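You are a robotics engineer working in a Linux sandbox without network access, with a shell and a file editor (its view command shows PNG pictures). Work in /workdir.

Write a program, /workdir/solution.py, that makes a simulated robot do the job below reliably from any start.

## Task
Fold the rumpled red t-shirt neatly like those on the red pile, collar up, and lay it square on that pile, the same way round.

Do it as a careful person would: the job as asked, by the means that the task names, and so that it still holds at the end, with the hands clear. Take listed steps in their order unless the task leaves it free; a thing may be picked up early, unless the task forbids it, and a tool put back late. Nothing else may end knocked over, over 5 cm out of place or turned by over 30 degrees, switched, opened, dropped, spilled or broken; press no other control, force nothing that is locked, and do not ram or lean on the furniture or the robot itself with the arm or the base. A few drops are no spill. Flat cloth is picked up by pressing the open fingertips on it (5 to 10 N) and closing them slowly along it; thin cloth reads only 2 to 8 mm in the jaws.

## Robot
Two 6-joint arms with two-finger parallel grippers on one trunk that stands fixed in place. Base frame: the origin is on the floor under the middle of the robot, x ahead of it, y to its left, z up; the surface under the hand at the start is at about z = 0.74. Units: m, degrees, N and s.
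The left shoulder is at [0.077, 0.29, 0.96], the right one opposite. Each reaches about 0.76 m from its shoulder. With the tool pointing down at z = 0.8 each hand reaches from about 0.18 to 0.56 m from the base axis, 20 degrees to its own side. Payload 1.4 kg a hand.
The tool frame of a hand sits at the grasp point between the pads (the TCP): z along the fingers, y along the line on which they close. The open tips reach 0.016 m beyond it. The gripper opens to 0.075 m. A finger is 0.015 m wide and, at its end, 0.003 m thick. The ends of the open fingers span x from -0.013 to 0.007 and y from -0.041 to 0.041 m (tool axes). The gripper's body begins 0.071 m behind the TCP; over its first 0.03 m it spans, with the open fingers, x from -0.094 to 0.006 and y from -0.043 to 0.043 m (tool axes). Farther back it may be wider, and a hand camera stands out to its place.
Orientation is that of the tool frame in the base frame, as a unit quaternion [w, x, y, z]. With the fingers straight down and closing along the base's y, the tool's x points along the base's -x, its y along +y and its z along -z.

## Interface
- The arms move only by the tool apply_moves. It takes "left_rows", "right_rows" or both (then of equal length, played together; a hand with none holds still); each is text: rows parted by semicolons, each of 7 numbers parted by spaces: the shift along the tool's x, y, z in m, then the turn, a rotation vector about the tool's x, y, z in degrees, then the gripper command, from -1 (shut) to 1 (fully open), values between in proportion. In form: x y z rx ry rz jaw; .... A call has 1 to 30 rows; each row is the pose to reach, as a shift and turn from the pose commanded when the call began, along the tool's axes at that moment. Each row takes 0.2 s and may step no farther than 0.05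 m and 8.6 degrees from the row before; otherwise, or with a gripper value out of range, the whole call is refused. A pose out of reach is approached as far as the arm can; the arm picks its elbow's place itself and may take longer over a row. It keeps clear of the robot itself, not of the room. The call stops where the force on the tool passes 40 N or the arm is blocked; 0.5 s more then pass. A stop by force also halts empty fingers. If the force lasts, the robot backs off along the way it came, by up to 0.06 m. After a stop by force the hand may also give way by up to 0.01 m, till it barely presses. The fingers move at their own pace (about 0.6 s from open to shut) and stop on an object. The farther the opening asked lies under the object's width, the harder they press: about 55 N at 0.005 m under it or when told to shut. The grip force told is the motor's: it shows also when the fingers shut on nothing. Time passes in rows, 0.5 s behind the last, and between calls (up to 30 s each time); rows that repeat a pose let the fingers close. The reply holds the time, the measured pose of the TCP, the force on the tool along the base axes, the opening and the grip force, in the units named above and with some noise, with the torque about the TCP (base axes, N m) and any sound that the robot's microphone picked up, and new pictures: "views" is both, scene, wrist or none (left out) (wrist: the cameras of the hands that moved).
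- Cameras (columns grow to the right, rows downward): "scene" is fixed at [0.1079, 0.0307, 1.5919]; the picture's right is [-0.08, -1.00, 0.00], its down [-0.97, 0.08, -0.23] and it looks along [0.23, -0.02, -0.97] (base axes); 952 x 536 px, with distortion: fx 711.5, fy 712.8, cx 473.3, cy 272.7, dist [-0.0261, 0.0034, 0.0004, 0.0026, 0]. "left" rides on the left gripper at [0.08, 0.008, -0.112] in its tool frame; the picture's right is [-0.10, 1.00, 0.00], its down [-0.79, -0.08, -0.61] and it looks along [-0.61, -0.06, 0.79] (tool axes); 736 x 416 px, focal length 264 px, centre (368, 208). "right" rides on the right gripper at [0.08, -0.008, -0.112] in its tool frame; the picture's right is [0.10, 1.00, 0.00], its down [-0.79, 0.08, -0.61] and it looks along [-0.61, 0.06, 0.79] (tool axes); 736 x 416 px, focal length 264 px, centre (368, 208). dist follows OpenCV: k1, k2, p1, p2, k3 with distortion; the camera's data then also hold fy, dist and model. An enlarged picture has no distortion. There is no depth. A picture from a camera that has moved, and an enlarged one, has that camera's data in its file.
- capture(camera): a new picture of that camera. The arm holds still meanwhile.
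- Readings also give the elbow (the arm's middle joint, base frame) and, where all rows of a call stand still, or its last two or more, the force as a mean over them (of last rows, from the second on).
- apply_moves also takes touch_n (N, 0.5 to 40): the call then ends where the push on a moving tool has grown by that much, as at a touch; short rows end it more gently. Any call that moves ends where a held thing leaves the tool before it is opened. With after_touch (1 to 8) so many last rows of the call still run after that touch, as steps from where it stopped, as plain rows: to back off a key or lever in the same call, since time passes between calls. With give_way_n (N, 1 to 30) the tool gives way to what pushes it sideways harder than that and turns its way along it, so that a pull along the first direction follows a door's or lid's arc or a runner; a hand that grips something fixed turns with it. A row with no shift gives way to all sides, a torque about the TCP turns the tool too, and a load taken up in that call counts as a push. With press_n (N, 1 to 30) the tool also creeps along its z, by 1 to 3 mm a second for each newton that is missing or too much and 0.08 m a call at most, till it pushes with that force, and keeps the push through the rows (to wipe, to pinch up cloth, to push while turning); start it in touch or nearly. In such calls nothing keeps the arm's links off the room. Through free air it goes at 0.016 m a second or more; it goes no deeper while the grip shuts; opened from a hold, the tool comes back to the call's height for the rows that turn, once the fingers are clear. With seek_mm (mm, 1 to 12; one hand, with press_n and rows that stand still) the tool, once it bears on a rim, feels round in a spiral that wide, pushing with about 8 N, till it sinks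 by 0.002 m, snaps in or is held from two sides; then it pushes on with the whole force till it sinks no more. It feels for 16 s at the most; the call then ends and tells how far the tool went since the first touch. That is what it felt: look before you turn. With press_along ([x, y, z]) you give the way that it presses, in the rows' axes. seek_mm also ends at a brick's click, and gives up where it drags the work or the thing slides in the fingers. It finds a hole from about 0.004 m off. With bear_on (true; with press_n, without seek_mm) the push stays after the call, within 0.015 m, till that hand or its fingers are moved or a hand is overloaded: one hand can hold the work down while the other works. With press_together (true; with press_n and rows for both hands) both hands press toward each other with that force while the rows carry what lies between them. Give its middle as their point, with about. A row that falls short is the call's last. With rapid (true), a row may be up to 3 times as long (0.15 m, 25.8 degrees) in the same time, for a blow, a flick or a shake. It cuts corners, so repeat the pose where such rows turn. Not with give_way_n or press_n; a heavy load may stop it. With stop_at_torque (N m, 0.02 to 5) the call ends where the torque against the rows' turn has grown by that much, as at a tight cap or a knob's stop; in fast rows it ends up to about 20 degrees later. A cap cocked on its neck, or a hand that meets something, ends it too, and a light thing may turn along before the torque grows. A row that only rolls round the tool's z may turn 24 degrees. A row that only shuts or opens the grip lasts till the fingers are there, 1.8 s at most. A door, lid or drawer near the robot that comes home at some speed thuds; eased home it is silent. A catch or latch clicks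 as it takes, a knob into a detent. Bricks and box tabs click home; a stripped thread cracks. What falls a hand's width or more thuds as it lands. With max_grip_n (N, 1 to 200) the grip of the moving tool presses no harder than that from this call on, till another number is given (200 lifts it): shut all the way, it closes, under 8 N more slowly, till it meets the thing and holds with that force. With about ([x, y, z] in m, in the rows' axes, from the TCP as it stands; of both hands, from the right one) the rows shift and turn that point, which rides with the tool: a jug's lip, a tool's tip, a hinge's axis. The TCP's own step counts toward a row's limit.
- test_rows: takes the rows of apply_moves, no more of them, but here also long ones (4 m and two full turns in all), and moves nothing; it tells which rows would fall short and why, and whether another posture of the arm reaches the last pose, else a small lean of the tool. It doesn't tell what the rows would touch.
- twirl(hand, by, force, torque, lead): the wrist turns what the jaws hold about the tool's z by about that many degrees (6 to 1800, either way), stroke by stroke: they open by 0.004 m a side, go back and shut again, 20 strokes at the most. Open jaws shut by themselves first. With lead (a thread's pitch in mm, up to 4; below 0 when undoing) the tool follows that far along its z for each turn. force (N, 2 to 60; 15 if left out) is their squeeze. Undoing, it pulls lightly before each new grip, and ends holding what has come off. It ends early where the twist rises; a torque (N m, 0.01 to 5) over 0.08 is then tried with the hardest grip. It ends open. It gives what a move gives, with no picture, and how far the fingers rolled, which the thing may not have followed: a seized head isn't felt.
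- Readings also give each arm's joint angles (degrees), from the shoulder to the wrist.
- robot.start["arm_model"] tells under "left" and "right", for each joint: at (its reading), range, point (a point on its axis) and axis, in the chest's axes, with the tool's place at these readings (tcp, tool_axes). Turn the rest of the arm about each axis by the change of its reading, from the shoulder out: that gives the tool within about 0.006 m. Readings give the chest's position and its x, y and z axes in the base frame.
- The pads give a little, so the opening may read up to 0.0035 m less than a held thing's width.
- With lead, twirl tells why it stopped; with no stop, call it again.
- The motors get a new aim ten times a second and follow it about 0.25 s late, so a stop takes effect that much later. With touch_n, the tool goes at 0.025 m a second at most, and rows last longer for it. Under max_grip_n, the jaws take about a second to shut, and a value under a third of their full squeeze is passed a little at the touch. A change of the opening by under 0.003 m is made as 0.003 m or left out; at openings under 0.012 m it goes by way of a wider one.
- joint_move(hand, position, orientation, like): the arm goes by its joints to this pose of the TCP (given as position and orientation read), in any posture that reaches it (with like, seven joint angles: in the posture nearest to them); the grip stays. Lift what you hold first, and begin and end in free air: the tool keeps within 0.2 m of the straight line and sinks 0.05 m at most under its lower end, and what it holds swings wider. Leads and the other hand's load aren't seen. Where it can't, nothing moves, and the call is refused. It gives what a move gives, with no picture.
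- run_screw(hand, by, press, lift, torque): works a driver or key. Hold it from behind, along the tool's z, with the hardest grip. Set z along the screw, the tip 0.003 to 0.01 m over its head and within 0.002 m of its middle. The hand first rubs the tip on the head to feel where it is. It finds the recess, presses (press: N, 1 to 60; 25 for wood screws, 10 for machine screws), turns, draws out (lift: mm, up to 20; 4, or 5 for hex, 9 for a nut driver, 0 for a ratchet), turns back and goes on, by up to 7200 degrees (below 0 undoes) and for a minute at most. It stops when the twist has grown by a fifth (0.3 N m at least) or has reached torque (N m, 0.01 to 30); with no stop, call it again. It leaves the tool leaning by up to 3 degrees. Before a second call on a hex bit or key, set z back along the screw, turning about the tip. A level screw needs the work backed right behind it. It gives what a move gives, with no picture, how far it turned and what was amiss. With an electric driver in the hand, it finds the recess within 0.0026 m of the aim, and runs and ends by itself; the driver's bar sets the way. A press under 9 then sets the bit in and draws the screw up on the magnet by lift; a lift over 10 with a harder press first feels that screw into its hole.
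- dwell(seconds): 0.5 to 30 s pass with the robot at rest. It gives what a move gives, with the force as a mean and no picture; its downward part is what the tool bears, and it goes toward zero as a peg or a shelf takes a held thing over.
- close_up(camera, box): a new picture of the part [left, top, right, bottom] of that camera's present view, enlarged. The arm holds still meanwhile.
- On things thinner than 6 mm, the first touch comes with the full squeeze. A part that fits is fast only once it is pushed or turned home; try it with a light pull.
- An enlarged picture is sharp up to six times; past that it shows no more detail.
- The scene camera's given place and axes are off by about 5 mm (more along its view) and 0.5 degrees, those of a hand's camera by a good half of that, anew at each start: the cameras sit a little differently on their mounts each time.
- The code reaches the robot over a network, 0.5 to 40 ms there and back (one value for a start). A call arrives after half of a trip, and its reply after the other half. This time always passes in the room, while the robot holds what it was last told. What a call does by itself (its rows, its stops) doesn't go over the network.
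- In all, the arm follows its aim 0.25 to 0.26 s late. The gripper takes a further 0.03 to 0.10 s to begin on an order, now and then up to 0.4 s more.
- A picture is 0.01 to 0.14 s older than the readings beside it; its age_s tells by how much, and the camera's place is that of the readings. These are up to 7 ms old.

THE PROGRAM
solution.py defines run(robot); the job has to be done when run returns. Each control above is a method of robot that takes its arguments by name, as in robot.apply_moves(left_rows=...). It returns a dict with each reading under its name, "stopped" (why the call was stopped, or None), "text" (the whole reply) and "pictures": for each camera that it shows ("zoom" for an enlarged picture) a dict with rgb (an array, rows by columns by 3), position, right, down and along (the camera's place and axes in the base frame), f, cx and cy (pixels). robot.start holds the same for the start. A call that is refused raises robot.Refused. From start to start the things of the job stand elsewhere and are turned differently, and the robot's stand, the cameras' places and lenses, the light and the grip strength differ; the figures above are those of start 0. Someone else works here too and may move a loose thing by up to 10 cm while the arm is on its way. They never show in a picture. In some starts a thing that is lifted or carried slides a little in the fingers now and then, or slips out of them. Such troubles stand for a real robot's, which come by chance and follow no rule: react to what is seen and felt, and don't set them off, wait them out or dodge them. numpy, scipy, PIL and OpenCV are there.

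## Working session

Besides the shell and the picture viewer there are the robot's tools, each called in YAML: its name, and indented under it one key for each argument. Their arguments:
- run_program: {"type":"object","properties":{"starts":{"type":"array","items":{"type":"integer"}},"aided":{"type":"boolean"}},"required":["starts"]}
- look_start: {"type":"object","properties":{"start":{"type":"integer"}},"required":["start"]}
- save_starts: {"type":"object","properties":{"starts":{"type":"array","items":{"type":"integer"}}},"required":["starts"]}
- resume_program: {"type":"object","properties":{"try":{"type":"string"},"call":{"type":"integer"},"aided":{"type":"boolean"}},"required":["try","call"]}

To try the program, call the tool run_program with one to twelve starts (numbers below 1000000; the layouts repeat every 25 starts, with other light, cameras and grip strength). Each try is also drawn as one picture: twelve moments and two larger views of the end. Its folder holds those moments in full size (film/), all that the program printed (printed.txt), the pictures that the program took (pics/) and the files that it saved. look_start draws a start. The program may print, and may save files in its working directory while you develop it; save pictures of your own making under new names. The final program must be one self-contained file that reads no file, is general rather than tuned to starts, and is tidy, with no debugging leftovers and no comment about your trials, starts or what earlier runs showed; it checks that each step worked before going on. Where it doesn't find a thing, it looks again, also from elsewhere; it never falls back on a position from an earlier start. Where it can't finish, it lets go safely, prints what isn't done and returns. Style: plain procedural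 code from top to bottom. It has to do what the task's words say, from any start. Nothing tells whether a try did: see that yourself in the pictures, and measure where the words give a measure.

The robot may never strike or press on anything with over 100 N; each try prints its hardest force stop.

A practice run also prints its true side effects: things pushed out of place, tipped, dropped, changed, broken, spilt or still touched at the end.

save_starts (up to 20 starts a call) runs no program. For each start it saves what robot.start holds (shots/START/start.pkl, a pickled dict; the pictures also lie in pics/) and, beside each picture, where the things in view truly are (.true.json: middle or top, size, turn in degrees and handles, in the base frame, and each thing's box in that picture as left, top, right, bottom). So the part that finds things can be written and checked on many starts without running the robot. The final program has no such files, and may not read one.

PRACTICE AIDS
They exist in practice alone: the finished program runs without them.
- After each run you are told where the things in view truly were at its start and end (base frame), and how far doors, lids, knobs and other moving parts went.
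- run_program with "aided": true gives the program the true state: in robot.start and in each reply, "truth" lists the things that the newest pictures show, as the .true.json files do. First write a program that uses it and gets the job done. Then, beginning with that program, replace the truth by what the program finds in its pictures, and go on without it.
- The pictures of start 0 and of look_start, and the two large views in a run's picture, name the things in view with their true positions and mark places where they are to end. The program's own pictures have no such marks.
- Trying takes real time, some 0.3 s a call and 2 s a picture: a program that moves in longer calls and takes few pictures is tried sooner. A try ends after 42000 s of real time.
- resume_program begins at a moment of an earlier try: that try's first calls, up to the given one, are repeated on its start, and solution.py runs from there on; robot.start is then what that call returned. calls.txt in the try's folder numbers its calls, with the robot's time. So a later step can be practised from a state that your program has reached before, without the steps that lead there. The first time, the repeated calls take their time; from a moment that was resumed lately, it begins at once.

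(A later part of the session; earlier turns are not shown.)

```bash
cd /workdir; cat -n src/f_plan.py
```

```text
     1	
     2	# ---------------------------------------------------------------- where to lay the shirt
     3	
     4	def lack(room, scale=0.012):
     5	    """A cost that is small where there is room to spare and grows fast where it is lacking."""
     6	    return (1.5 * np.logaddexp(0, -room / scale)) ** 2
     7	
     8	
     9	def reach_cost(hand, points, height=0.0, yaw=None):
    10	    """How hard it is to get the fingertips to places. With a yaw, they are to pinch there."""
    11	    radius = length(points - BASE[hand][:2])
    12	    cost = lack(radius - 0.14 - 0.15 * height) + lack(points[..., 0] - 0.205)
    13	    if yaw is None:
    14	        return cost + lack(0.755 - np.hypot(radius, TABLE + height - BASE[hand][2])) + lack(from_wall(points) - 0.005)
    15	    askew = np.abs(wrap(yaw - bearing(hand, points), 180))
    16	    cost += np.min([(turn / 15) ** 2 + lack(0.535 + 0.125 * np.cos(np.radians(askew - turn)) - radius) for turn in (0, 15, 30, 45)], 0)
    17	    cost += lack(-inside(state["pile"], FOLDED_SIZE, points) - 0.035) + lack(inside(state["table"], TABLE_SIZE, points) - 0.015)
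    18	    return cost + lack(from_wall(points) - 0.07 - 0.05 * np.abs(np.sin(np.radians(yaw - state["table"][2]))))
    19	
    20	
    21	def pair_cost(left, right, height=0.0, yaw=None):
    22	    """The same for both hands. Each has to stay on its own side of the other's arm, or low under its elbow."""
    23	    cost, crossed = 0, True
    24	    for hand, own, other in (("left", left, right), ("right", right, left)):
    25	        along, between = unit(own - BASE[hand][:2]), other - own
    26	        aside = SIDE[hand] * (along[..., 1] * between[..., 0] - along[..., 0] * between[..., 1])
    27	        beyond = (along * between).sum(-1)
    28	        beside = lack(np.hypot(aside, np.maximum(beyond, 0)) - np.minimum(0.15, 0.7 * length(between)))
    29	        under = np.where((beyond < -0.3) & (height < 0.17), 3 + lack(aside + 0.06), np.inf)
    30	        cost = cost + reach_cost(hand, own, height, yaw) + np.minimum(beside, under)
    31	        crossed = crossed & (aside < 0) & (beside < under)
    32	    return cost + 100 * crossed
    33	
    34	
    35	def frame_between(points):
    36	    """The frame midway between the hands' places that has the left one to its left."""
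    37	    return np.r_[(points["left"][:2] + points["right"][:2]) / 2, wrap(heading(points["left"] - points["right"]) - 90)]
    38	
    39	
    40	def berth():
    41	    """Where the pile has to lie for the left hand to reach its far edge: where it is, or farther to the left."""
    42	    pile, shifts = state["pile"], np.arange(0, 0.26, 0.01)
    43	    corners = out_of(pile, np.c_[np.full(len(shifts), ONTO_PILE[0][0]), shifts + 0.05])
    44	    radii = length(corners - BASE["left"][:2])
    45	    return np.r_[out_of(pile, [0, shifts[np.argmin(np.abs(radii - 0.74))] * (radii[0] > 0.783)]), pile[2]]
    46	
    47	
    48	def plan(points, lay, side, next_grips, upper="left"):
    49	    """Where to end a lay begun at the places, so that the shirt lies free, in view and in reach for a next grip, and the cost."""
    50	    start, held = frame_between(points), length((points["left"] - points["right"])[:2])
    51	    frames = np.mgrid[0.21:0.74:0.015, -0.36:0.5:0.02, -97.5:98:7.5].reshape(3, -1).T
    52	    frames = frames[inside(state["table"], TABLE_SIZE, frames[:, :2]) > 0]
    53	    ahead, aside = side * way(frames[:, 2]), way(frames[:, 2] + 90)
    54	    turn = np.abs(wrap(frames[:, 2] - start[2]))
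    55	    cost = (turn / 90) ** 2 + lack(100 - turn, 8)
    56	    for toward, height, _ in (lay["path"][0], max(lay["path"][1:]), lay["path"][-1]):
    57	        middle = frames[:, :2] + toward * ahead
    58	        spans = (held, min(held + 0.1, lay["span"])) if lay is BY_RIM else [lay["span"]]
    59	        cost += np.max([pair_cost(middle + span / 2 * aside, middle - span / 2 * aside, height) for span in spans], 0)
    60	    frames, ahead, aside, cost = (values[cost < cost.min() + 25] for values in (frames, ahead, aside, cost))
    61	    places = [frames[:, :2] + toward * ahead + left * aside for toward, left in lay["covers"]]
    62	    middle = np.mean(places, 0)
    63	    cost += (length(middle - state["table"][:2]) / 0.25) ** 2
    64	    pile = state["pile"]
    65	    if lay is TO_AND_FRO:
    66	        pile = berth()
    67	        collar = frames[:, 2] + 90 * SIDE[upper]
    68	        askew, roll = np.abs(wrap(collar - pile[2])), np.abs(wrap(collar - 90 - bearing("right", middle)))
    69	        cost += (askew / 40) ** 2 + lack(80 - askew, 8) + np.minimum(((roll - 108) / 12) ** 2, 3)
    70	        cost += lack(0.56 - length(middle + 0.12 * way(collar - 90) - BASE["right"][:2]))
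    71	    for place in places:
    72	        on_pile = np.maximum(*inside(pile, FOLDED_SIZE, np.array([place, (place + middle) / 2])))
    73	        cost += np.minimum(lack(-on_pile - 0.015), 5 + 250 * np.maximum(on_pile, 0) if lay in (BY_CORNERS, BY_CUFFS, BY_RIM) else 60)
    74	        cost += lack(from_wall(place) - 0.01)
    75	        cost += 0.3 * lack(inside(state["table"], TABLE_SIZE, place)) + 0.03 * lack(value_at(state["in view"], place), 0.03)
    76	    choices = []
    77	    for grips in next_grips:
    78	        left, right = (frames[:, :2] + toward * ahead + left * aside for toward, left in grips[:2])
    79	        choices.append(1.5 * pair_cost(left, right, 0, frames[:, 2] + side * grips[2]))
    80	    cost += np.min(choices, 0) if choices else 0
    81	    dbg("plan", start, "->", frames[cost.argmin()], "side", side, "cost", cost.min().round(1))  # dbg
    82	    return frames[cost.argmin()], cost.min()
    83	
    84	
    85	def assign(pairs, yaw=None):
    86	    """Of pairs of places, the easiest to pinch, shared out among the hands, and its cost."""
    87	    choices = [dict(zip(HANDS, pair[::order])) for pair in pairs for order in (1, -1)]
    88	    costs = [pair_cost(c["left"], c["right"], 0, frame_between(c)[2] if yaw is None else yaw) for c in choices]
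    89	    return choices[int(np.argmin(costs))], min(costs)
    90	
    91	
    92	# ---------------------------------------------------------------- taking the shirt up and laying it down
    93	
    94	def grip_stance(points, yaw, opening, later, give=20, inward=(0, 0), floor=0):
    95	    """Pinching poses at the places, each hand that way round which also suits the later (frame, height, span)s, and their cost."""
    96	    middle = np.mean(list(points.values()), 0)
    97	    leans = {hand: lean * unit(middle - points[hand]) for hand, lean in zip(points, inward)}
    98	    found = []
    99	    for flips in np.ndindex(*[2] * len(points)):
   100	        yaws = {hand: yaw + 180 * flip for hand, flip in zip(points, flips)}
   101	        goals, strain = stance({h: pose_at(points[h], floor, yaws[h], opening, leans[h]) for h in points}, level=True, give=give)
   102	        cost = strain
   103	        for frame, height, span in later if strain < 80 else ():
   104	            tilts = {hand: (yaws[hand] - frame_between(points)[2], 0, 0) for hand in HANDS}
   105	            cost += 0.5 * min(stance(side_by_side(frame, height, span, tilts), give=give)[1], 60)
   106	        found.append((cost + 100 * (strain >= 80), strain, goals))
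   107	    cost, strain, goals = min(found, key=lambda f: f[0])
   108	    dbg("stance", {h: g[3:6].round() for h, g in goals.items()}, [(round(float(f[0])), round(float(f[1]))) for f in found])  # dbg
   109	    return goals if strain < 55 else None, cost
   110	
   111	
   112	def aim(chart, points, goals):
   113	    """Hovers over the goals and corrects their places and tilts by the hands' own pictures. Fails if the shirt has been moved."""
   114	    hovers = {hand: pose_at(points[hand], 0.06, goal[3], goal[6]) for hand, goal in goals.items()}
   115	    if len(hovers) == 2:
   116	        across = points["left"] - points["right"]
   117	        for hand in HANDS:
   118	            hovers[hand][:2] += SIDE[hand] * max(0.11 - length(across) / 2, 0) * unit(across)
   119	    hovers = stance(hovers)[0]
   120	    if not (travel(hovers) or travel(hovers)):
   121	        return False
   122	    offsets = {}
   123	    for hand in goals:
   124	        picture = take_picture(hand)
   125	        error, fit = register(hand, picture, chart)
   126	        keep("aim", hand=hand, picture=picture, chart=chart, point=points[hand])  # dbg
   127	        dbg("register", hand, "offset", -error[:3], np.degrees(error[3:]).round(1), "fit", round(fit, 2))  # dbg
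   128	        if fit > 0.55 and length(error[:2] + state["offset"]) < 0.05:
   129	            offsets[hand] = -error[:2]
   130	            yaw = goals[hand][3]
   131	            goals[hand][4:6] -= np.clip(0.8 * np.degrees(error[3:5]) @ way(yaw), -4, 4) * way(yaw + 90)
   132	    state["misfits"] = 0 if offsets else state["misfits"] + 1
   133	    if offsets:
   134	        state["offset"] = state["offset"] + np.clip(np.mean(list(offsets.values()), 0) - state["offset"], -state["doubt"], state["doubt"])
   135	        state["doubt"] = max(0.7 * state["doubt"], 0.006)
   136	    for hand, goal in goals.items():
   137	        state["bias"][hand][:2] = np.clip(offsets.get(hand, state["offset"]) - state["offset"], -0.015, 0.015)
   138	        goal[:2] = points[hand] + state["offset"] + state["bias"][hand][:2] - 0.00015 * goal[4:6]
   139	    return state["misfits"] != 1
   140	
   141	
   142	def gather(goals, middle, needs):
   143	    """Pinches till each hand holds the thickness of cloth that it needs.
   144	
   145	    After a miss, a hand tries nearer to the cloth's middle. Hands that are in each other's way try farther apart.
   146	    """
   147	    hands = list(goals)
   148	    move(raised(goals, 0.05))
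   149	    for tries_left in (2, 1, 0):
   150	        heights = pinch(goals, 16 if max(needs.values()) > TWO_LAYERS else 10)
   151	        if not heights:
   152	            for hand, goal in goals.items():
   153	                goal[:2] += 0.007 * SIDE[hand] * unit((state["left"] - state["right"])[:2])
   154	            continue
   155	        for hand, height in heights.items():
   156	            state["bias"][hand][2] = np.clip(1.4 * (height - 0.004), -0.01, 0.014) if height < 0.025 else 0
   157	        move(raised(goals, 0.025, 0))
   158	        goals = {h: goals[h] for h in goals if not holds(h) or state["reply"][h + "_width"] < needs[h]}
   159	        if not goals or not tries_left:
   160	            break
   161	        for hand, goal in goals.items():
   162	            goal[:2] += 0.007 * (not holds(hand)) * unit(middle - goal[:2])
   163	            goal[6] = min(goal[6] + 0.01, 0.06)
   164	        move(raised(goals, 0.012, 0), raised(goals, 0.018, 0.03), raised(goals, 0.026))
   165	    return all(map(holds, hands))
   166	
   167	
   168	def grasp(shirt, points, goals, **needs):
   169	    """Takes the shirt at the places, and tells whether the hands hold it."""
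   170	    if goals is None or not (aim(shirt["chart"], points, goals) or any(map(holds, HANDS))):
   171	        return False
   172	    return gather(goals, shirt["points"].mean(0), {hand: needs.get(hand, EMPTY_JAWS) for hand in goals})
   173	
   174	
   175	def side_by_side(frame, height, span, tilts, rise=0.0):
   176	    """Wished poses for hands that hold cloth on either side of a frame, the left one higher by the rise.
   177	
   178	    A hand's tilt is its yaw and leans in the frame. Each makes up for its own bias, as seen and felt at its last pinch.
   179	    """
   180	    wishes = {}
   181	    for hand, side in SIDE.items():
   182	        yaw, lean = frame[2] + tilts[hand][0], out_of(frame * [0, 0, 1], tilts[hand][1:])
   183	        wishes[hand] = pose_at(out_of(frame, [0, side * span / 2]), height + side * rise / 2, yaw, 0, lean)
   184	        wishes[hand][:3] += state["bias"][hand]
   185	    return wishes
   186	
   187	
   188	def hold():
   189	    """The frame between the hands, their distance and their tilts in that frame."""
   190	    points = {hand: state[hand][:2] - state["offset"] - state["bias"][hand][:2] for hand in HANDS}
   191	    frame = frame_between(points)
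   192	    tilts = {hand: np.r_[state[hand][3] - frame[2], into(frame * [0, 0, 1], state[hand][4:6])] for hand in HANDS}
   193	    return frame, length(points["left"] - points["right"]), tilts
   194	
   195	
   196	def hang_and_lay(lay, end, side):
   197	    """Lifts the shirt till it hangs taut between the hands, and draws it onto the table along the lay's path.
   198	
   199	    The hands come down upright. If they hold a fold line, they turn their jaws square to it, so that its ends are not bent.
   200	    """
   201	    start, span, pinched = hold()
   202	    tilts = {hand: (tilt[0] - wrap(tilt[0] - 90, 180) * (lay is TO_AND_FRO), 0, 0) for hand, tilt in pinched.items()}
   203	    toward, height, rise = lay["path"][0]
   204	    top = ahead_of(end, side * toward)
   205	    span = max(span, 0.335) if lay is BY_CORNERS else span + 0.01 * (lay is TO_AND_FRO)
   206	    halfway = start + np.r_[(top - start)[:2], wrap(top[2] - start[2])] / 2
   207	    wishes = [side_by_side(halfway, 0.58 * height, span, tilts), side_by_side(top, height, span, tilts, rise)]
   208	    if (move(*stances(wishes)) or move(*stances(wishes[1:]))) and all(map(holds, HANDS)):
   209	        span = tauten(min(lay["span"], span + 0.1) if lay is BY_RIM else lay["span"] + 0.01 * (lay is not BY_CORNERS))
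   210	    legs = stances(side_by_side(ahead_of(end, side * toward), height, span, tilts, rise) for toward, height, rise in lay["path"])
   211	    for hand in HANDS:
   212	        # A leaning finger has felt the table with its edge, and so too high.
   213	        excess = FINGER_EDGE * max(length(pinched[hand][1:]) - length(legs[-1][hand][4:6]), 0)
   214	        for leg in legs:
   215	            leg[hand][2] -= min(excess, max(state["bias"][hand][2], 0) + 0.004)
   216	    legs[:0] = legs[:1] * 3
   217	    for skipped in (0, 4, -2, -1):
   218	        if not any(map(holds, HANDS)) or move(*legs[skipped:]) or state["left"][2] < TABLE + 0.06:
   219	            break
   220	
   221	
   222	def relay(shirt, points, yaw, opening, lay, side, end, **needs):
   223	    """Takes the shirt up at two places and lays it down anew. Tells whether the hands could get to them."""
   224	    later = [(ahead_of(end, side * toward), height, lay["span"]) for toward, height, _ in (lay["path"][0], lay["path"][-1])]
   225	    goals = grip_stance(points, yaw, opening, later)[0]
   226	    if goals is None:
   227	        return False
   228	    if lay is TO_AND_FRO:
   229	        # Fingers that lean across the fold line clamp the cloth behind their tips.
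   230	        points = {hand: points[hand] + 0.0005 * (goals[hand][4:6] @ way(yaw + 90)) * way(yaw + 90) for hand in HANDS}
   231	    if grasp(shirt, points, goals, **needs):
   232	        hang_and_lay(lay, end, side)
   233	    let_go()
   234	    return True
   235	
   236	
   237	def trailing_side(points, shirt):
   238	    """On which side of the line between the hands most of the shirt lies: 1 beyond it, -1 before it."""
   239	    return 1 if into(frame_between(points), shirt["points"].mean(0))[0] > 0 else -1
   240	
```

```bash
cd /workdir; cat -n src/g_steps.py | sed -n 1,330p
```

```text
     1	
     2	# ---------------------------------------------------------------- opening the shirt
     3	
     4	def follows(*steps):
     5	    """Whether the last step taken was one of these."""
     6	    return any(step in steps for step in state["steps"][-1:])
     7	
     8	
     9	def cuff_of(shirt, sleeve):
    10	    """Where to pinch a sleeve: a little within its outermost corner."""
    11	    corner = sleeve[np.argmax(length(sleeve - shirt["points"].mean(0)))]
    12	    return corner + 0.033 * unit(unit(sleeve.mean(0) - corner) + unit(shirt["points"].mean(0) - corner))
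    13	
    14	
    15	def rim_of(cloth, angle):
    16	    """Where to pinch the outermost part, in a direction, of the cloth at these places."""
    17	    corner = cloth[np.argmax(cloth @ way(angle))]
    18	    return corner + 0.021 * unit(cloth[length(cloth - corner) < 0.05].mean(0) - corner)
    19	
    20	
    21	def open_heap(shirt):
    22	    """Draws aside the cloth that covers a peeping cuff, takes that cuff as well, and spreads the shirt by the two."""
    23	    if area(shirt["mask"]) > 0.05 or not shirt["pale"] or len(shirt["pale"][0]) > 900 or len(state["steps"]) > 1:
    24	        return False
    25	    park()
    26	    peeping = shirt["pale"][0].mean(0)
    27	    outward = heading(peeping - shirt["points"].mean(0))
    28	    cover = rim_of(shirt["points"], outward + 42)
    29	    ends = cover + 0.19 * way(outward + np.arange(100, 161, 10))
    30	    end = ends[np.argmin(reach_cost("right", ends, 0.1) + lack(ends[:, 0] - 0.25) + np.arange(len(ends)) * 0.15)]
    31	    dbg("OPEN HEAP", outward, cover, end, inside(state["table"], TABLE_SIZE, end))  # dbg
    32	    if inside(state["table"], TABLE_SIZE, end) < -0.02:
    33	        return False
    34	    if grasp(shirt, {"right": cover}, grip_stance({"right": cover}, outward + 67, 0.03, ())[0]):
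    35	        yaw = state["right"][3]
    36	        move(raised(present(["right"]), 0.058), stance({"right": pose_at(end, 0.103, yaw - 40)})[0])
    37	        chart = chart_beside_pile(take_picture("scene"))
    38	        found = patches((chart >= PALE) & (length(GRID - peeping) < 0.25), 0.008)
    39	        shirt = describe(chart, found[0]) if found else None
    40	        keep("look", chart=chart, mask=found[0] if found else None)  # dbg
    41	        if holds("right") and shirt and shirt["pale"]:
    42	            cuff = cuff_of(shirt, shirt["pale"][0])
    43	            if grasp(shirt, {"left": cuff}, grip_stance({"left": cuff}, outward + 12, 0.03, ())[0]):
    44	                hang_and_lay(BY_CORNERS, plan(present(), BY_CORNERS, 1, [((0, 0.18), (0.3, -0.01), 55)])[0], 1)
    45	    let_go()
    46	    return True
    47	
    48	
    49	def spread_by_cuffs(shirt):
    50	    """Hangs the shirt by its cuffs, or by a shoulder whose sleeve is hidden, and lays it down with its front up."""
    51	    frame, cloth = shirt["frame"], shirt["points"]
    52	    if frame is None:
    53	        return False
    54	    sleeves = [[part for part in shirt["pale"] if 400 < len(part) < 4000
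    55	                and length(into(frame, part.mean(0)) - [0.07, 0.17 * side]) < 0.1] for side in (1, -1)]
    56	    if shirt["neck"] is not None and follows(lay_on_pile, double_back):
    57	        # What peeps out beside a folded shirt's chest belongs to its hem.
    58	        sleeves, cloth = [[], []], cloth[inside(np.r_[shirt["neck"], frame[2]], np.array([0.04, 0.184]), cloth) > 0]
    59	    elif not (all(sleeves) or any(sleeves) and shirt["neck"] is not None):
    60	        return False
    61	    cuffs = [cuff_of(shirt, parts[0]) if parts else rim_of(cloth, frame[2] + turn) for parts, turn in zip(sleeves, (55, -55))]
    62	    points, cost = assign([cuffs])
    63	    dbg("CUFFS", points, cost, list(map(len, sleeves)))  # dbg
    64	    if cost > 45 or length(cuffs[0] - cuffs[1]) < 0.115:
    65	        return False
    66	    side, lay = -1 if points["left"] is cuffs[0] else 1, BY_CUFFS if all(sleeves) else BY_RIM
    67	    for hand, point in points.items():
    68	        point -= max(length(point + state["offset"] - BASE[hand][:2]) - 0.645, 0) * way(bearing(hand, point))
    69	    start = frame_between(points)
    70	    end = plan(points, lay, side, [((0.27, 0.14), (0.27, -0.14), 0)])[0]
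    71	    return relay(shirt, points, start[2] - 0.4 * np.clip(start[2], -60, 60), 0.035 if any(sleeves) else 0.018, lay, side, end)
    72	
    73	
    74	def smooth_by_hem(shirt):
    75	    """Hangs the shirt by the corners of its hem, which lays it down flat."""
    76	    if shirt["frame"] is None:
    77	        return False
    78	    frame, places = straightened(shirt, np.arange(-0.17, -0.02, 0.02))
    79	    widths = np.ptp(sections_in_view(shirt, frame, np.arange(-0.18, -0.05, 0.02))[1], axis=1)
    80	    if widths.min() < 0.255 or widths.max() > 0.35:
    81	        return False
    82	    corners = []
    83	    for side in (1, -1):
    84	        at = section(places, 1, side * 0.12)[0] + 0.021
    85	        corners.append(out_of(frame, [at, side * (max(side * section(places, 0, at)) - 0.014)]))
    86	    points, cost = assign([corners])
    87	    dbg("HEM", points, cost)  # dbg
    88	    if cost > 30 or length(corners[0] - corners[1]) < 0.21:
    89	        return False
    90	    side = trailing_side(points, shirt)
    91	    lines = [((0.37, k * 0.08), (0, k * 0.085))[::side] + (0,) for k in (1, -1)]
    92	    return relay(shirt, points, frame[2], 0.045, BY_HEM, side, plan(points, BY_HEM, side, lines)[0],
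    93	                 left=HEM_LAYERS, right=HEM_LAYERS)
    94	
    95	
    96	def shake_out(shirt):
    97	    """Hangs a shirt of no known shape by two places of its rim, and turns it over if it lies open with its back up.
    98	
    99	    What trails farthest after a lay is a corner. Hung by corner after corner, the shirt falls open.
   100	    """
   101	    rim = [rim_of(shirt["points"], angle) for angle in range(0, 360, 15)]
   102	    last, corner = state["shaken"] if follows(shake_out) else (None, None)
   103	    back_up = area(shirt["mask"]) > 0.095 and sum(map(len, shirt["pale"])) > 0.8 * len(shirt["points"])
   104	    choices = []
   105	    for i, j in zip(*np.triu_indices(len(rim), 1)):
   106	        points, cost = assign([(rim[i], rim[j])])
   107	        cost -= 80 * min(length(rim[i] - rim[j]), 0.27)
   108	        cost -= 60 * abs(into(frame_between(points), shirt["points"].mean(0))[0]) * (3 if back_up else 1)
   109	        old, new = sorted(HANDS, key=lambda hand: 0 if last is None else into(last, points[hand])[0])
   110	        if last is not None:
   111	            cost += 30 * min(length(points[old] - corner), 0.15) * (not back_up) - 90 * into(last, points[new])[0]
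   112	        choices.append((cost, points, new))
   113	    for _, points, new in sorted(choices, key=lambda choice: choice[0])[:40:8]:
   114	        dbg("SHAKE", points, new, back_up, area(shirt["mask"]))  # dbg
   115	        start, side = frame_between(points), trailing_side(points, shirt) * (-1 if back_up else 1)
   116	        end = plan(points, BY_RIM, side, [((0, k * 0.17), (0.3, 0))[::k] + (k * 60,) for k in (1, -1)])[0]
   117	        state["shaken"] = end + [0, 0, 90 - 90 * side], out_of(end, [0, SIDE[new] * 0.17])
   118	        if relay(shirt, points, start[2], 0.03, BY_RIM, side, end):
   119	            return True
   120	    return False
   121	
   122	
   123	def draw_near(shirt):
   124	    """Drags the shirt with one hand to where both hands can reach it."""
   125	    places = GRID[::10, ::10].reshape(-1, 2)
   126	    cost = sum(reach_cost(hand, places - [0.08, 0]) + (length(places - BASE[hand][:2]) / 0.3) ** 2 for hand in HANDS)
   127	    cost += lack(inside(state["table"], TABLE_SIZE, places) - 0.12) + lack(-inside(state["pile"], FOLDED_SIZE, places) - 0.14)
   128	    end = places[cost.argmin()]
   129	    choices = [(hand, rim_of(shirt["points"], angle)) for hand in HANDS for angle in range(0, 360, 30)]
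   130	    for hand, point in sorted(choices, key=lambda c: reach_cost(*c, 0, bearing(*c)) + 30 * length(c[1] - end)):
   131	        goals = grip_stance({hand: point}, bearing(hand, point), 0.04, ())[0]
   132	        if goals is None:
   133	            continue
   134	        dbg("DRAW", hand, point, end)  # dbg
   135	        if grasp(shirt, {hand: point}, goals):
   136	            yaw = state[hand][3] + bearing(hand, end) - bearing(hand, point)
   137	            move(*stances({hand: pose_at(at, height, yaw)} for at, height in ((point, 0.07), ((point + end) / 2, 0.15), (end, 0.04))))
   138	        let_go()
   139	        return True
   140	    return False
   141	
   142	
   143	# ---------------------------------------------------------------- folding it
   144	
   145	def fold_line(places, neck, side):
   146	    """Where to pinch shoulder and hem on one side of the shirt, if that side lies open all along."""
   147	    rims = np.array([max(side * section(places, 0, at)) - side * neck[1] for at in (0.13, -0.03, -0.09, -0.15, -0.195)])
   148	    shoulder, hem = neck[1] + side * (SIDE_FOLD + np.array([0, rims[-1] - HALF_BODY + 0.002]))
   149	    line = np.array([(section(places, 1, shoulder)[1] - 0.019, shoulder), (section(places, 1, hem)[0] + 0.022, hem)])
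   150	    dbg("line?", side, rims, line.ravel())  # dbg
   151	    straight = np.ptp(rims[1:]) < 0.022 and abs(rims[1:].mean() - HALF_BODY) < 0.025
   152	    return line if straight and rims[0] > 0.12 and line[0, 0] - line[1, 0] > 0.34 else None
   153	
   154	
   155	def fold_sides(shirt):
   156	    """Hangs a shirt that lies at its full length from one fold line and lays it to and fro, which turns both sides under."""
   157	    if shirt["neck"] is None:
   158	        return False
   159	    frame, places = straightened(shirt, np.arange(-0.19, -0.02, 0.02))
   160	    neck = into(frame, shirt["neck"])
   161	    dbg("flat?", neck, np.array([np.ptp(section(places, 0, at)) for at in (-0.2, -0.14, -0.08, -0.03)]))  # dbg
   162	    if neck[0] < 0.14 or abs(neck[1]) > 0.05 or any(abs(into(frame, part.mean(0))[1]) < 0.06 for part in shirt["pale"] if len(part) > 600):
   163	        return False
   164	    lines = [line for line in (fold_line(places, neck, side) for side in (1, -1)) if line is not None]
   165	    if len(lines) < 2 and not follows(smooth_by_hem):
   166	        return False
   167	    choices = []
   168	    for line in lines:
   169	        for upper, lower in (HANDS, HANDS[::-1]):
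   170	            points = dict(zip((upper, lower), out_of(frame, line)))
   171	            cost = pair_cost(points["left"], points["right"], 0, frame[2])
   172	            if cost > 35:
   173	                continue
   174	            side = trailing_side(points, shirt)
   175	            grips = [((0.03, 0), (0.13, 0))[::side * SIDE[upper]] + (0,)]
   176	            end, trouble = plan(points, TO_AND_FRO, side, grips, upper)
   177	            choices.append((cost + trouble, points, side, end, {lower: TWO_LAYERS}))
   178	            dbg("SIDES", frame, points, cost, trouble)  # dbg
   179	    choices.sort(key=lambda choice: choice[0])
   180	    return any(relay(shirt, points, frame[2], 0.038, TO_AND_FRO, side, end, **needs) for _, points, side, end, needs in choices)
   181	
   182	
   183	def as_strip(shirt):
   184	    """The frame in the middle of the last fold, and the width there, if the shirt lies as a strip with its neck in the middle."""
   185	    if shirt["neck"] is None:
   186	        return None
   187	    frame, places = straightened(shirt, np.arange(-0.2, 0.13, 0.02))
   188	    widths = np.ptp(sections_in_view(shirt, frame, np.arange(-0.21, 0.1, 0.03))[1], axis=1)
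   189	    ends, neck = section(places, 1, 0), into(frame, shirt["neck"])
   190	    dbg("strip?", frame, shirt["frame"], "widths", widths, "ends", ends, "neck", neck, [len(p) for p in shirt["pale"]])  # dbg
   191	    if np.abs(widths - STRIP_WIDTH).max() > 0.035 or abs(neck[1]) > 0.022 or ends[0] > -0.225:
   192	        return None
   193	    across = section(places, 0, LAST_FOLD)
   194	    return np.r_[out_of(frame, [LAST_FOLD, across.mean()]), frame[2]], np.ptp(across)
   195	
   196	
   197	# ---------------------------------------------------------------- laying it on the pile
   198	
   199	def slide_pile(goal):
   200	    """Pushes the pile sideways to the goal, with both fingertips against its lowest shirt."""
   201	    pile = np.r_[state["pile"][:2], goal[2]]
   202	    shift = into(pile, goal[:2])[1]
   203	    if abs(shift) < 0.025:
   204	        return True
   205	    side = np.sign(shift)
   206	    edge = -side * (FOLDED_SIZE[1] / 2 + 0.006) - 0.007
   207	    push = pile[2] + 90 * side
   208	    poses = [{"right": np.r_[out_of(pile, [0.008, edge + at]) + state["offset"], TABLE + height, wrap(push + 180), (28 if side < 0 else 8) * way(push), 0.075]}
   209	             for at, height in ((-0.035 * side, 0.09), (-0.03 * side, 0.015), (shift, 0.015), (shift - 0.04 * side, 0.03))]
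   210	    dbg("SLIDE", pile, shift)  # dbg
   211	    travel(poses[0])
   212	    del state["pile"]
   213	    move(poses[1], dict(poses[2], step=0.015), poses[2])
   214	    went = into(pile, measured("right")[:2] - state["offset"])[1] - edge
   215	    state["pile"] = np.r_[out_of(pile, [0, side * max(side * went, 0)]), pile[2]]
   216	    park(poses[3:])
   217	    follow_pile(take_picture("scene"))
   218	    dbg("slid", state["pile"], into(goal, state["pile"][:2]))  # dbg
   219	    return abs(into(goal, state["pile"][:2])[1]) < 0.04
   220	
   221	
   222	def within_reach(frame, height, span):
   223	    """The frame, drawn back by up to 0.04 m till both hands reach."""
   224	    for back in np.arange(0, 0.041, 0.004):
   225	        wishes = side_by_side(ahead_of(frame, -back), height, span, dict.fromkeys(HANDS, (0, 0, 0)))
   226	        if all(length(wishes[hand][:3] - BASE[hand]) < 0.776 for hand in HANDS):
   227	            break
   228	    return ahead_of(frame, -back)
   229	
   230	
   231	def over_pile(target, span):
   232	    """The (frame, height, span)s of the lay onto the pile, whose frame as the hands reckon is the target."""
   233	    pile = target - np.r_[state["offset"], 0]
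   234	    return [(within_reach(ahead_of(pile, ahead), height, span), height, span) for ahead, height in ONTO_PILE]
   235	
   236	
   237	def front_marks(chart, frame):
   238	    """How far ahead the neck lies in a frame about the chest, and how far aside the neck and the tip of the sails."""
   239	    necks = patches((chart == PALE) & (length(GRID - out_of(frame, [0.08, 0])) < 0.075), 0.0003)
   240	    if not necks or (chart[grown(necks[0], 2)] == UNSEEN).any():
   241	        return None
   242	    neck = into(frame, GRID[necks[0]]).mean(0)
   243	    white = into(frame, GRID[(chart == OTHER) & (length(GRID - out_of(frame, neck - [0.078, 0])) < 0.045)])
   244	    tip = white[white[:, 0] > white[:, 0].max() - 0.015].mean(0) if len(white) > 10 else neck
   245	    return np.array([neck[0], (neck[1] + tip[1]) / 2])
   246	
   247	
   248	def across_strip(fold, width):
   249	    """The places and poses for pinching the strip on its last fold, so that the jaws catch the turned-under sides too.
   250	
   251	    These sides hang straight when they are held near their middles, so the hands go as far in as there is room for
   252	    them. They keep farther apart if the strip has to be turned far, since their fingers then twist the cloth.
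   253	    """
   254	    choices = []
   255	    for inset in np.arange(0.03, 0.054 - 0.00013 * abs(wrap(fold[2] - state["pile"][2])), 0.005):
   256	        span = width - 2 * inset
   257	        points = {hand: out_of(fold, [0, SIDE[hand] * span / 2]) for hand in HANDS}
   258	        goals, cost = grip_stance(points, fold[2] + 90, 0.075, over_pile(berth(), span)[::4], 6, (30, 10))
   259	        choices.append((cost + 1000 * (goals is None) - 2000 * inset, points, goals))
   260	    dbg("insets", [round(c[0]) for c in choices])  # dbg
   261	    return min(choices, key=lambda choice: choice[0])[1:]
   262	
   263	
   264	def carrying(path, tilts):
   265	    """The legs of a move through (frame, height, span)s on which the hands keep their tilts toward the cloth."""
   266	    return stances((side_by_side(*stage, tilts) for stage in path), 6)
   267	
   268	
   269	def carry_to_pile(shirt, points, goals, target):
   270	    """Lifts the strip across its middle, so that it hangs doubled, and lays it on the pile, collar first."""
   271	    dbg("ONTO PILE", frame_between(points), target)  # dbg
   272	    wanted = [0.071, into(frame_between(points), (shirt["neck"] + shirt["frame"][:2]) / 2)[1] - 0.003]
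   273	    if not grasp(shirt, points, goals, left=THREE_LAYERS, right=THREE_LAYERS):
   274	        return False
   275	    start, _, tilts = hold()
   276	    span = length(between(*map(measured, HANDS))[:2]) + 0.001 + 0.00012 * abs(target[2] - start[2])
   277	    tilts = {hand: tilt + [0, 20, 0] for hand, tilt in tilts.items()}
   278	    lift = [(start, 0.03, span), (start, 0.25, span), ((start + ahead_of(target, ONTO_PILE[0][0])) / 2, 0.28, span)]
   279	    legs = carrying(lift + over_pile(target, span), tilts)
   280	    if not (move(*legs[1:4]) and all(map(holds, HANDS))):
   281	        if any(map(holds, HANDS)):
   282	            move(*legs[2::-1])
   283	        return False
   284	    legs = legs[3:]
   285	    for tries_left in (2, 1, 0):
   286	        move(*legs)
   287	        marks = front_marks(chart_of(take_picture("scene"), PILE_HEIGHT + 0.022), state["pile"])
   288	        keep("laid", scene=state["last"], pile=state["pile"])  # dbg
   289	        dbg("marks", marks, "wanted", wanted)  # dbg
   290	        if marks is None or np.abs(marks - wanted).max() < 0.012 or not tries_left or not all(map(holds, HANDS)):
   291	            break
   292	        move(*legs[::-1])
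   293	        target = np.r_[out_of(target, np.clip(0.8 * (wanted - marks), -0.03, 0.03)), target[2]]
   294	        legs = carrying(over_pile(target, span), tilts)
   295	    return True
   296	
   297	
   298	def outline_on_pile(picture, frame, height):
   299	    """What a picture shows around the pile, and the mask of the cloth there."""
   300	    chart = chart_of(picture, height)
   301	    found = patches((chart >= PALE) & (inside(frame, FOLDED_SIZE, GRID) > -0.06), 0.01)
   302	    return chart, found[0] if found else inside(frame, FOLDED_SIZE, GRID) > -0.1
   303	
   304	
   305	def judge(before, after):
   306	    """Compares pictures of the pile without and with the shirt, taken from the same place.
   307	
   308	    Gives the worst miss of size, place, shape or smoothness as a share of what is allowed, and where the fold lies on the pile.
   309	    """
   310	    boat = find_print(*outline_on_pile(before, state["pile"], PILE_HEIGHT))[0]
   311	    frame = state["pile"] if boat is None else ahead_of(boat, HULL_TO_MIDDLE)
   312	    bare = into(frame, GRID[outline_on_pile(before, frame, PILE_HEIGHT - 0.008)[1]])
   313	    bare = bare[np.abs(bare[:, 1]) < min(bare[:, 1].max() + 0.01, 0.001 - bare[:, 1].min())]
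   314	    middle, scale = (bare.min(0) + bare.max(0)) / 2, np.clip(FOLDED_SIZE / np.ptp(bare, axis=0), 0.9, 1.1)
   315	    chart, mask = outline_on_pile(after, frame, PILE_HEIGHT + 0.016)
   316	    grid = (into(frame, GRID) - middle) * scale
   317	    places, hull = grid[mask], grid[mask & (chart == BLUE)]
   318	    low, high = np.transpose([np.percentile(places[:, 0], [0.5, 99.5]), np.percentile(places[:, 1], [0.1, 99.9])])
   319	    fold = np.array([low[0], section(places, 0, low[0] + 0.04).mean()])
   320	    light = from_above(after, cv2.blur(after["rgb"][..., 1], (3, 3)), PILE_HEIGHT + 0.016)
   321	    neckline = grid[(light > 1.4 * value_at(light, GRID - 0.007 * way(frame[2])) + 5) & (length(grid - [0.09, 0]) < 0.055)]
   322	    chest = shrunk(mask & (chart >= PALE), 4) & (np.abs(grid) < [0.04, 0.06]).all(-1)
   323	    if len(neckline) < 20 or len(hull) < 60 or not chest.any():
   324	        return np.inf, fold
   325	    neck = np.median(neckline[neckline[:, 0] < np.percentile(neckline[:, 0], 2) + 0.012], 0)
   326	    sides = np.median([section(places, 0, at) for at in np.arange(-0.08, 0.08, 0.01)], 0)
   327	    sticks_out = max(sides[0] - low[1], high[1] - sides[1])
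   328	    misses = np.abs(np.r_[high - low - FOLDED_SIZE, low + FOLDED_SIZE / 2, high - FOLDED_SIZE / 2,
   329	                          neck - (low + high) / 2 - [0.073, 0], 0.9 * (np.median(hull, 0) + [0.075, 0])])
   330	    shade = cv2.blur(np.log(from_above(after, cv2.blur(after["rgb"][..., 0], (5, 5)), PILE_HEIGHT + 0.016) + 10.0), (3, 3))
```

```bash
cd /workdir; cat -n src/g_steps.py | sed -n 330,450p; cat src/e_find.py
```

```text
   330	    shade = cv2.blur(np.log(from_above(after, cv2.blur(after["rgb"][..., 0], (5, 5)), PILE_HEIGHT + 0.016) + 10.0), (3, 3))
   331	    crease = np.percentile(length(np.dstack(np.gradient(shade)))[chest], 97)
   332	    dbg("JUDGE crease", round(crease * 1000), "size", (high - low) * 1000, "low", low * 1000, "high", high * 1000, "out", round(sticks_out * 1000), "neck", neck * 1000, "hull", np.median(hull, 0) * 1000, "miss", round(misses.max() * 1000), scale * 100)  # dbg
   333	    return max(misses.max() / MOST_MISS, sticks_out / MOST_STICKING_OUT, crease / MOST_CREASE), fold
   334	
   335	
   336	def lay_on_pile(shirt):
   337	    """Brings the pile within reach and a shirt that lies as a strip onto it, and notes how neatly it lies there."""
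   338	    strip = as_strip(shirt)
   339	    if V("strip") and state["steps"].count(fold_sides) < 2: return False  # dbg
   340	    points, goals = across_strip(*strip) if strip and abs(wrap(strip[0][2] - state["pile"][2])) < 75 else (None, None)
   341	    if goals is None:
   342	        return False
   343	    state["extra"] = {"strip zoom": zoom(shirt["points"]), "fold": strip[0]}  # dbg
   344	    slide_pile(berth())
   345	    post = {"right": overlook("right", state["pile"], FOLDED_SIZE + 0.06)}
   346	    travel(post)
   347	    before = take_picture("right")
   348	    target = np.r_[(feel_for_pile() + state["pile"][:2] + state["offset"] / 2) / 2, state["pile"][2] - 1]
   349	    state["covered"] = carry_to_pile(shirt, points, goals, target)
   350	    let_go()
   351	    if state["covered"]:
   352	        state["extra"]["zoom"] = zoom(out_of(state["pile"], [(a, b) for a in (-0.14, 0.14) for b in (-0.13, 0.13)]))  # dbg
   353	        travel(post)
   354	        state["miss"], fold = judge(before, take_picture("right"))
   355	        keep("final", before=before, after=state["last"], **state.pop("extra"))  # dbg
   356	        state["fold"] = np.r_[out_of(target, np.clip(fold, [-0.12, -0.03], [-0.1, 0.03])), target[2]]
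   357	    return True
   358	
   359	
   360	# ---------------------------------------------------------------- starting over
   361	
   362	def lay_by_fold(fold, floor):
   363	    """Takes the shirt across its last fold and lays it doubled on the table, where both hands reach its shoulders."""
   364	    points = {hand: out_of(fold, [0, SIDE[hand] * 0.055]) for hand in HANDS}
   365	    end = plan(points, BY_FOLD, 1, [((0.2, 0.06), (0.2, -0.06), 90)])[0]
   366	    goals = grip_stance(points, fold[2] + 90, 0.05, [(end, 0.02, 0.11)], inward=(30, 10), floor=floor)[0]
   367	    if goals is None:
   368	        return False
   369	    taken = travel(stance(raised(goals, 0.06))[0]) and gather(goals, out_of(fold, [0.2, 0]), dict.fromkeys(HANDS, TWO_LAYERS))
   370	    if taken:
   371	        hang_and_lay(BY_FOLD, end, 1)
   372	    let_go()
   373	    return taken
   374	
   375	
   376	def double_back(shirt):
   377	    """Brings the shoulders of a strip that has gone wrong within reach."""
   378	    if shirt["frame"] is None or not follows(fold_sides, lay_on_pile) or abs(shirt["frame"][2]) > 100:
   379	        return False
   380	    dbg("DOUBLE BACK", shirt["frame"])  # dbg
   381	    return lay_by_fold(ahead_of(shirt["frame"], LAST_FOLD), 0)
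   382	
   383	
   384	def take_off_pile():
   385	    """Lays the folded shirt on the table again."""
   386	    dbg("TAKE OFF", state["fold"])  # dbg
   387	    state["covered"] = not lay_by_fold(ahead_of(state["fold"] - np.r_[state["offset"], 0], 0.028), PILE_HEIGHT)
   388	    return not state["covered"]
   389	
   390	
   391	# ---------------------------------------------------------------- the whole job
   392	
   393	def fold_and_stack():
   394	    """Takes the most advanced step that the shirt is ready for, till it lies neatly on the pile. Gives what is left undone, or None."""
   395	    for rounds_left in range(MOST_ROUNDS, 0, -1):
   396	        shirt = look() or look()
   397	        if time.time() - T0 > 6300: return "time"  # dbg
   398	        if shirt is None:
   399	            return "the shirt was not found on the table"
   400	        steps = [step for step in (lay_on_pile, fold_sides, smooth_by_hem, spread_by_cuffs, double_back, open_heap)
   401	                 if state["steps"][-3:].count(step) < 2]
   402	        taken = next((step for step in steps + [shake_out, draw_near] if step(shirt)), None)
   403	        if state["misfits"] != 1 or taken is None:
   404	            state["steps"].append(taken)
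   405	        if state["steps"][-2:] == [None, None]:
   406	            return "the shirt lies out of the hands' reach"
   407	        if not state["covered"]:
   408	            continue
   409	        if V("redo") and state["steps"].count(lay_on_pile) == 1: state["miss"] = 9  # dbg
   410	        if V("once"): return "once"  # dbg
   411	        if state["miss"] <= min(0.8 + 0.05 * state["steps"].count(lay_on_pile), 1):
   412	            return None
   413	        if time.time() - T0 > 5000: return "time"  # dbg
   414	        if rounds_left < 10 or not (take_off_pile() or take_off_pile()):
   415	            return "the shirt is on the pile, but does not lie neatly" if state["miss"] > 1 else None
   416	    return "the shirt is not folded and lies on the table"
   417	
   418	
   419	def run(robot):
   420	    state.clear()
   421	    state.update({"robot": robot, "reply": robot.start, "offset": np.zeros(2), "bias": {hand: np.zeros(2) for hand in HANDS},
   422	                  "touches": {hand: np.zeros((0, 5)) for hand in HANDS},
   423	                  "doubt": 0.015, "misfits": 0, "mounts": {}, "first red": {}, "covered": False, "steps": []})
   424	    for hand in HANDS:
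   425	        state[hand] = measured(hand)
   426	        picture, axes = robot.start["pictures"][hand], tool_axes(state[hand])[0]
   427	        state["mounts"][hand] = (picture["position"] - state[hand][:3]) @ axes, camera_axes(picture) @ axes, picture["f"]
   428	    if not survey():
   429	        print("Not done: the pile of folded shirts was not found.")
   430	        return
   431	    home = state["pile"]
   432	    slides = length(berth() - home) > 0
   433	    undone = fold_and_stack()
   434	    if slides and not (slide_pile(home) or slide_pile(home)):
   435	        print("Not done: the pile is not back in its place.")
   436	    park()
   437	    print(f"Not done: {undone}." if undone else "Done: the shirt lies folded on the pile.")
   438	def zoom(points):  # dbg
   439	    c, r, _ = project(state["scene"], np.c_[points, np.full(len(points), 0.77)])  # dbg
   440	    box = [int(max(c.min() - 10, 0)), int(max(r.min() - 10, 0)), int(min(c.max() + 10, 951)), int(min(r.max() + 10, 535))]  # dbg
   441	    if box[2] - box[0] > 60 and box[3] - box[1] > 60: return dict(state["robot"].close_up(camera="scene", box=box)["pictures"]["zoom"])  # dbg

# ---------------------------------------------------------------- the pile and the table

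def find_print(chart, garment):
    """The frame of the boat on a garment, at its hull and headed for the collar, and how much of it shows."""
    hulls = patches(garment & (chart == BLUE), 0.0003)
    if not hulls:
        return None, 0
    hull = GRID[hulls[0]]
    white = GRID[garment & (chart == OTHER)] - hull.mean(0)
    white = white[length(white) < 0.09]
    if len(white) < 150:
        return None, 0
    up = np.linalg.eigh(np.cov(hull.T))[1][:, 0]
    up *= np.sign(up @ white.mean(0))
    return np.r_[hull.mean(0), heading(up)], (len(hull) + len(white)) * CELL**2 / PRINT_AREA


def find_pile(picture):
    """The frame of the pile's top shirt as a picture shows it, or None."""
    chart = chart_of(picture, PILE_HEIGHT)
    near = length(GRID - state["pile"][:2]) < 0.22 if "pile" in state else True
    for patch in patches((chart >= PALE) & near, 0.012):
        boat, shown = find_print(chart, patch)
        if shown > 0.75 and area(patch) < 0.055:
            return ahead_of(boat, HULL_TO_MIDDLE)
    return None


def follow_pile(scene):
    """Notes where the pile is now, if the scene picture shows it."""
    pile = find_pile(scene)
    if pile is not None and length((pile - state["pile"]) / [1, 1, 200]) < 0.14:
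        state["pile"] = pile


def feel_for_pile():
    """Looks at the pile's print from just above it, and gives its middle as the hands reckon places."""
    pile = state["pile"]
    middle = pile[:2] + state["offset"]
    for _ in range(3):
        wish = np.r_[middle - 0.035 * way(pile[2]), TABLE + PILE_HEIGHT + 0.045, pile[2], 0, 0, 0]
        travel(stance({"right": wish})[0])
        chart = chart_of(take_picture("right"), PILE_HEIGHT)
        hulls = patches((chart == BLUE) & (length(GRID - middle + HULL_TO_MIDDLE * way(pile[2])) < 0.1), 0.0002)
        if not hulls:
            break
        guess, middle = middle, GRID[hulls[0]].mean(0) + HULL_TO_MIDDLE * way(pile[2])
        dbg("pile felt", guess, middle, area(hulls[0]), (chart[grown(hulls[0], 2)] == UNSEEN).any())  # dbg
        if not (chart[grown(hulls[0], 2)] == UNSEEN).any():
            break
    return middle


def search_pile(scene):
    """Looks with the hands' cameras at places beside the shirt that the scene camera misses."""
    chart = chart_of(scene)
    cloth = patches(chart >= PALE, 0.012)
    centre = GRID[cloth[0] if cloth else chart != UNSEEN].mean(0)
    places = [centre + reach * way(angle) for angle, reach in ((-90, 0.3), (0, 0), (-45, 0.3), (90, 0.3), (45, 0.3))]
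    for place in sorted(places, key=lambda p: (chart[length(GRID - p) < 0.16] != UNSEEN).all()):
        hand = "left" if place[1] > 0.1 else "right"
        travel({hand: overlook(hand, np.r_[place, bearing(hand, place)], np.array([0.26, 0.3]))})
        pile = find_pile(take_picture(hand))
        dbg("search", place, pile)  # dbg
        if pile is not None:
            return pile
        park()
    return None


def find_table(scene, guess):
    """Fits the table's outline, which is brighter than what surrounds it, near a guess."""
    bright = np.log(cv2.GaussianBlur(scene["rgb"].astype(np.float32), (0, 0), 1.5)[..., :2].mean(-1) + 20)
    chart = chart_of(scene, 0)
    usable = shrunk((chart != UNSEEN) & (chart != RED), 6) & ((GRID[..., 0] > 0.235) | (np.abs(GRID[..., 1]) > 0.52))
    slopes = np.stack(np.gradient(from_above(scene, bright, 0)), -1)
    usable &= length(slopes) > 0.008
    places, slopes = GRID[usable], slopes[usable] / np.maximum(length(slopes[usable]), 0.03)[:, None]
    shifts = np.arange(-0.14, 0.14, 0.004)
    found = []
    for angle in guess[2] + np.arange(-9, 9.1, 0.5):
        frame = np.r_[guess[:2], angle]
        at, rise = into(frame, places), slopes @ way([angle, angle + 90]).T
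        score, shift = 0, np.zeros(2)
        for axis in (0, 1):
            votes = -60 * np.abs(shifts[1:] - 0.002)
            for side in (1, -1):
                weights = np.maximum(-side * rise[:, axis] - np.abs(rise[:, 1 - axis]), 0)
                weights *= np.abs(at[:, 1 - axis]) < TABLE_SIZE[1 - axis] / 2
                counts = np.histogram(at[:, axis] - side * TABLE_SIZE[axis] / 2, shifts, weights=weights)[0]
                votes = votes + np.convolve(counts, [0.25, 0.5, 0.25], "same")
            score, shift[axis] = score + votes.max(), shifts[votes.argmax()] + 0.002
        found.append((score, np.r_[out_of(frame, shift), angle]))
    return max(found, key=lambda f: f[0])[1]


def survey():
    """Finds the pile and the table that it lies on."""
    park()
    scene = take_picture("scene")
    pile = seen_from_above = find_pile(scene)
    if pile is None:
        pile = search_pile(scene)
    if pile is None:
        return False
    state["pile"] = pile
    state["table"] = find_table(scene, np.r_[out_of(pile, PILE_TO_TABLE_MIDDLE), pile[2]])
    if seen_from_above is None:
        pile[2] = state["table"][2]
        pile[:2] = feel_for_pile()
        state["table"] = find_table(scene, np.r_[out_of(pile, PILE_TO_TABLE_MIDDLE), pile[2]])
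    in_view = from_above(scene, np.ones(scene["kinds"].shape, np.uint8), 0)
    state["in view"] = CELL * (cv2.distanceTransform(in_view, cv2.DIST_L2, 3) - cv2.distanceTransform(1 - in_view, cv2.DIST_L2, 3))
    dbg("pile", pile, "table", state["table"], into(state["table"], pile[:2]))  # dbg
    return True


# ---------------------------------------------------------------- the shirt

def chart_beside_pile(picture):
    """A chart of the table in which the pile, and what it hides, counts as unseen."""
    return np.where(by_pile(picture, GRID, 0.012), UNSEEN, chart_of(picture))


def look():
    """Charts the shirt with the arms out of the way. A hand's camera adds what the scene camera misses."""
    park()
    scene = take_picture("scene")
    if not state["covered"]:
        follow_pile(scene)
    chart = chart_beside_pile(scene)
    on_table = inside(state["table"], TABLE_SIZE, GRID)
    for looks in range(3):
        found = patches(grown(shrunk((chart >= BLUE) & (on_table > -0.02), 1), 1) & grown(chart >= PALE, 8), 0.012)
        hidden = (chart == UNSEEN) & (on_table > 0.01) & (inside(state["pile"], FOLDED_SIZE, GRID) < -0.05)
        missing = GRID[hidden & grown(found[0], 2)] if found else GRID[shrunk(hidden, 25) & (GRID[..., 0] > 0.2)]
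        if len(missing) < 50 or looks == 2:
            break
        place = missing[length(missing - missing[0]) < 0.35].mean(0)
        hand = "left" if place[1] > 0 else "right"
        travel({hand: overlook(hand, np.r_[place, bearing(hand, place)], np.array([0.22, 0.22]))})
        picture = take_picture(hand)
        error, fit = register(hand, picture, chart)
        dbg("filled in", hand, place, error[:3], np.degrees(error[3:]).round(1), round(fit, 2))  # dbg
        chart = np.where(chart == UNSEEN, chart_beside_pile(corrected(picture, measured(hand)[:3], error)), chart)
    keep("look", chart=chart, mask=found[0] if found else None)  # dbg
    return describe(chart, found[0]) if found else None


def section(places, axis, at):
    """Where places begin and end along the line on which the coordinate of that axis has this value."""
    on_line = places[np.abs(places[:, axis] - at) < 0.003, 1 - axis]
    return np.array([on_line.min() - 0.001, on_line.max() + 0.001]) if len(on_line) else np.zeros(2)


def describe(chart, mask):
    """The shirt's outline and pale parts. Where its front shows, also its frame: the hull, the way to the neck."""
    pale = [GRID[patch] for patch in patches(grown(shrunk(mask & (chart == PALE), 2), 2), 0.0002)]
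    shirt = {"chart": chart, "mask": mask, "points": GRID[mask], "pale": pale, "frame": None, "neck": None}
    boat, shown = find_print(chart, mask)
    if shown < 0.45:
        boat, shown = find_print(chart, patches(shrunk(grown(mask, 16), 16) | mask, 0)[0])
    if shown < 0.45:
        return shirt
    necks = [part for part in pale if length(into(boat, part.mean(0)) - [0.16, 0]) < 0.05 and len(part) < 1000]
    if necks:
        shirt["neck"] = necks[0].mean(0)
        shirt["pale"] = [part for part in pale if part is not necks[0]]
    return dict(shirt, frame=boat)


def sections_in_view(shirt, frame, stations):
    """Those of the distances ahead at which both rims of the shirt are seen, and where the rims lie there."""
    places = into(frame, shirt["points"])
    rims = np.array([section(places, 0, at) for at in stations])
    outside = out_of(frame, np.dstack([np.c_[stations, stations], rims + [-0.005, 0.005]]))
    seen = (value_at(shirt["chart"], outside) != UNSEEN).all(1)
    return (stations[seen], rims[seen]) if seen.sum() > 2 else (stations, rims)


def straightened(shirt, stations):
    """A frame along the middle of the shirt's outline at these distances ahead of the hull, and the shirt in it."""
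    frame = shirt["frame"]
    for _ in range(2):
        seen, rims = sections_in_view(shirt, frame, stations)
        slope, aside = np.polyfit(seen, rims.mean(1), 1)
        frame = np.r_[out_of(frame, [0, aside]), frame[2] + np.degrees(np.arctan(slope))]
    return frame, into(frame, shirt["points"])
```

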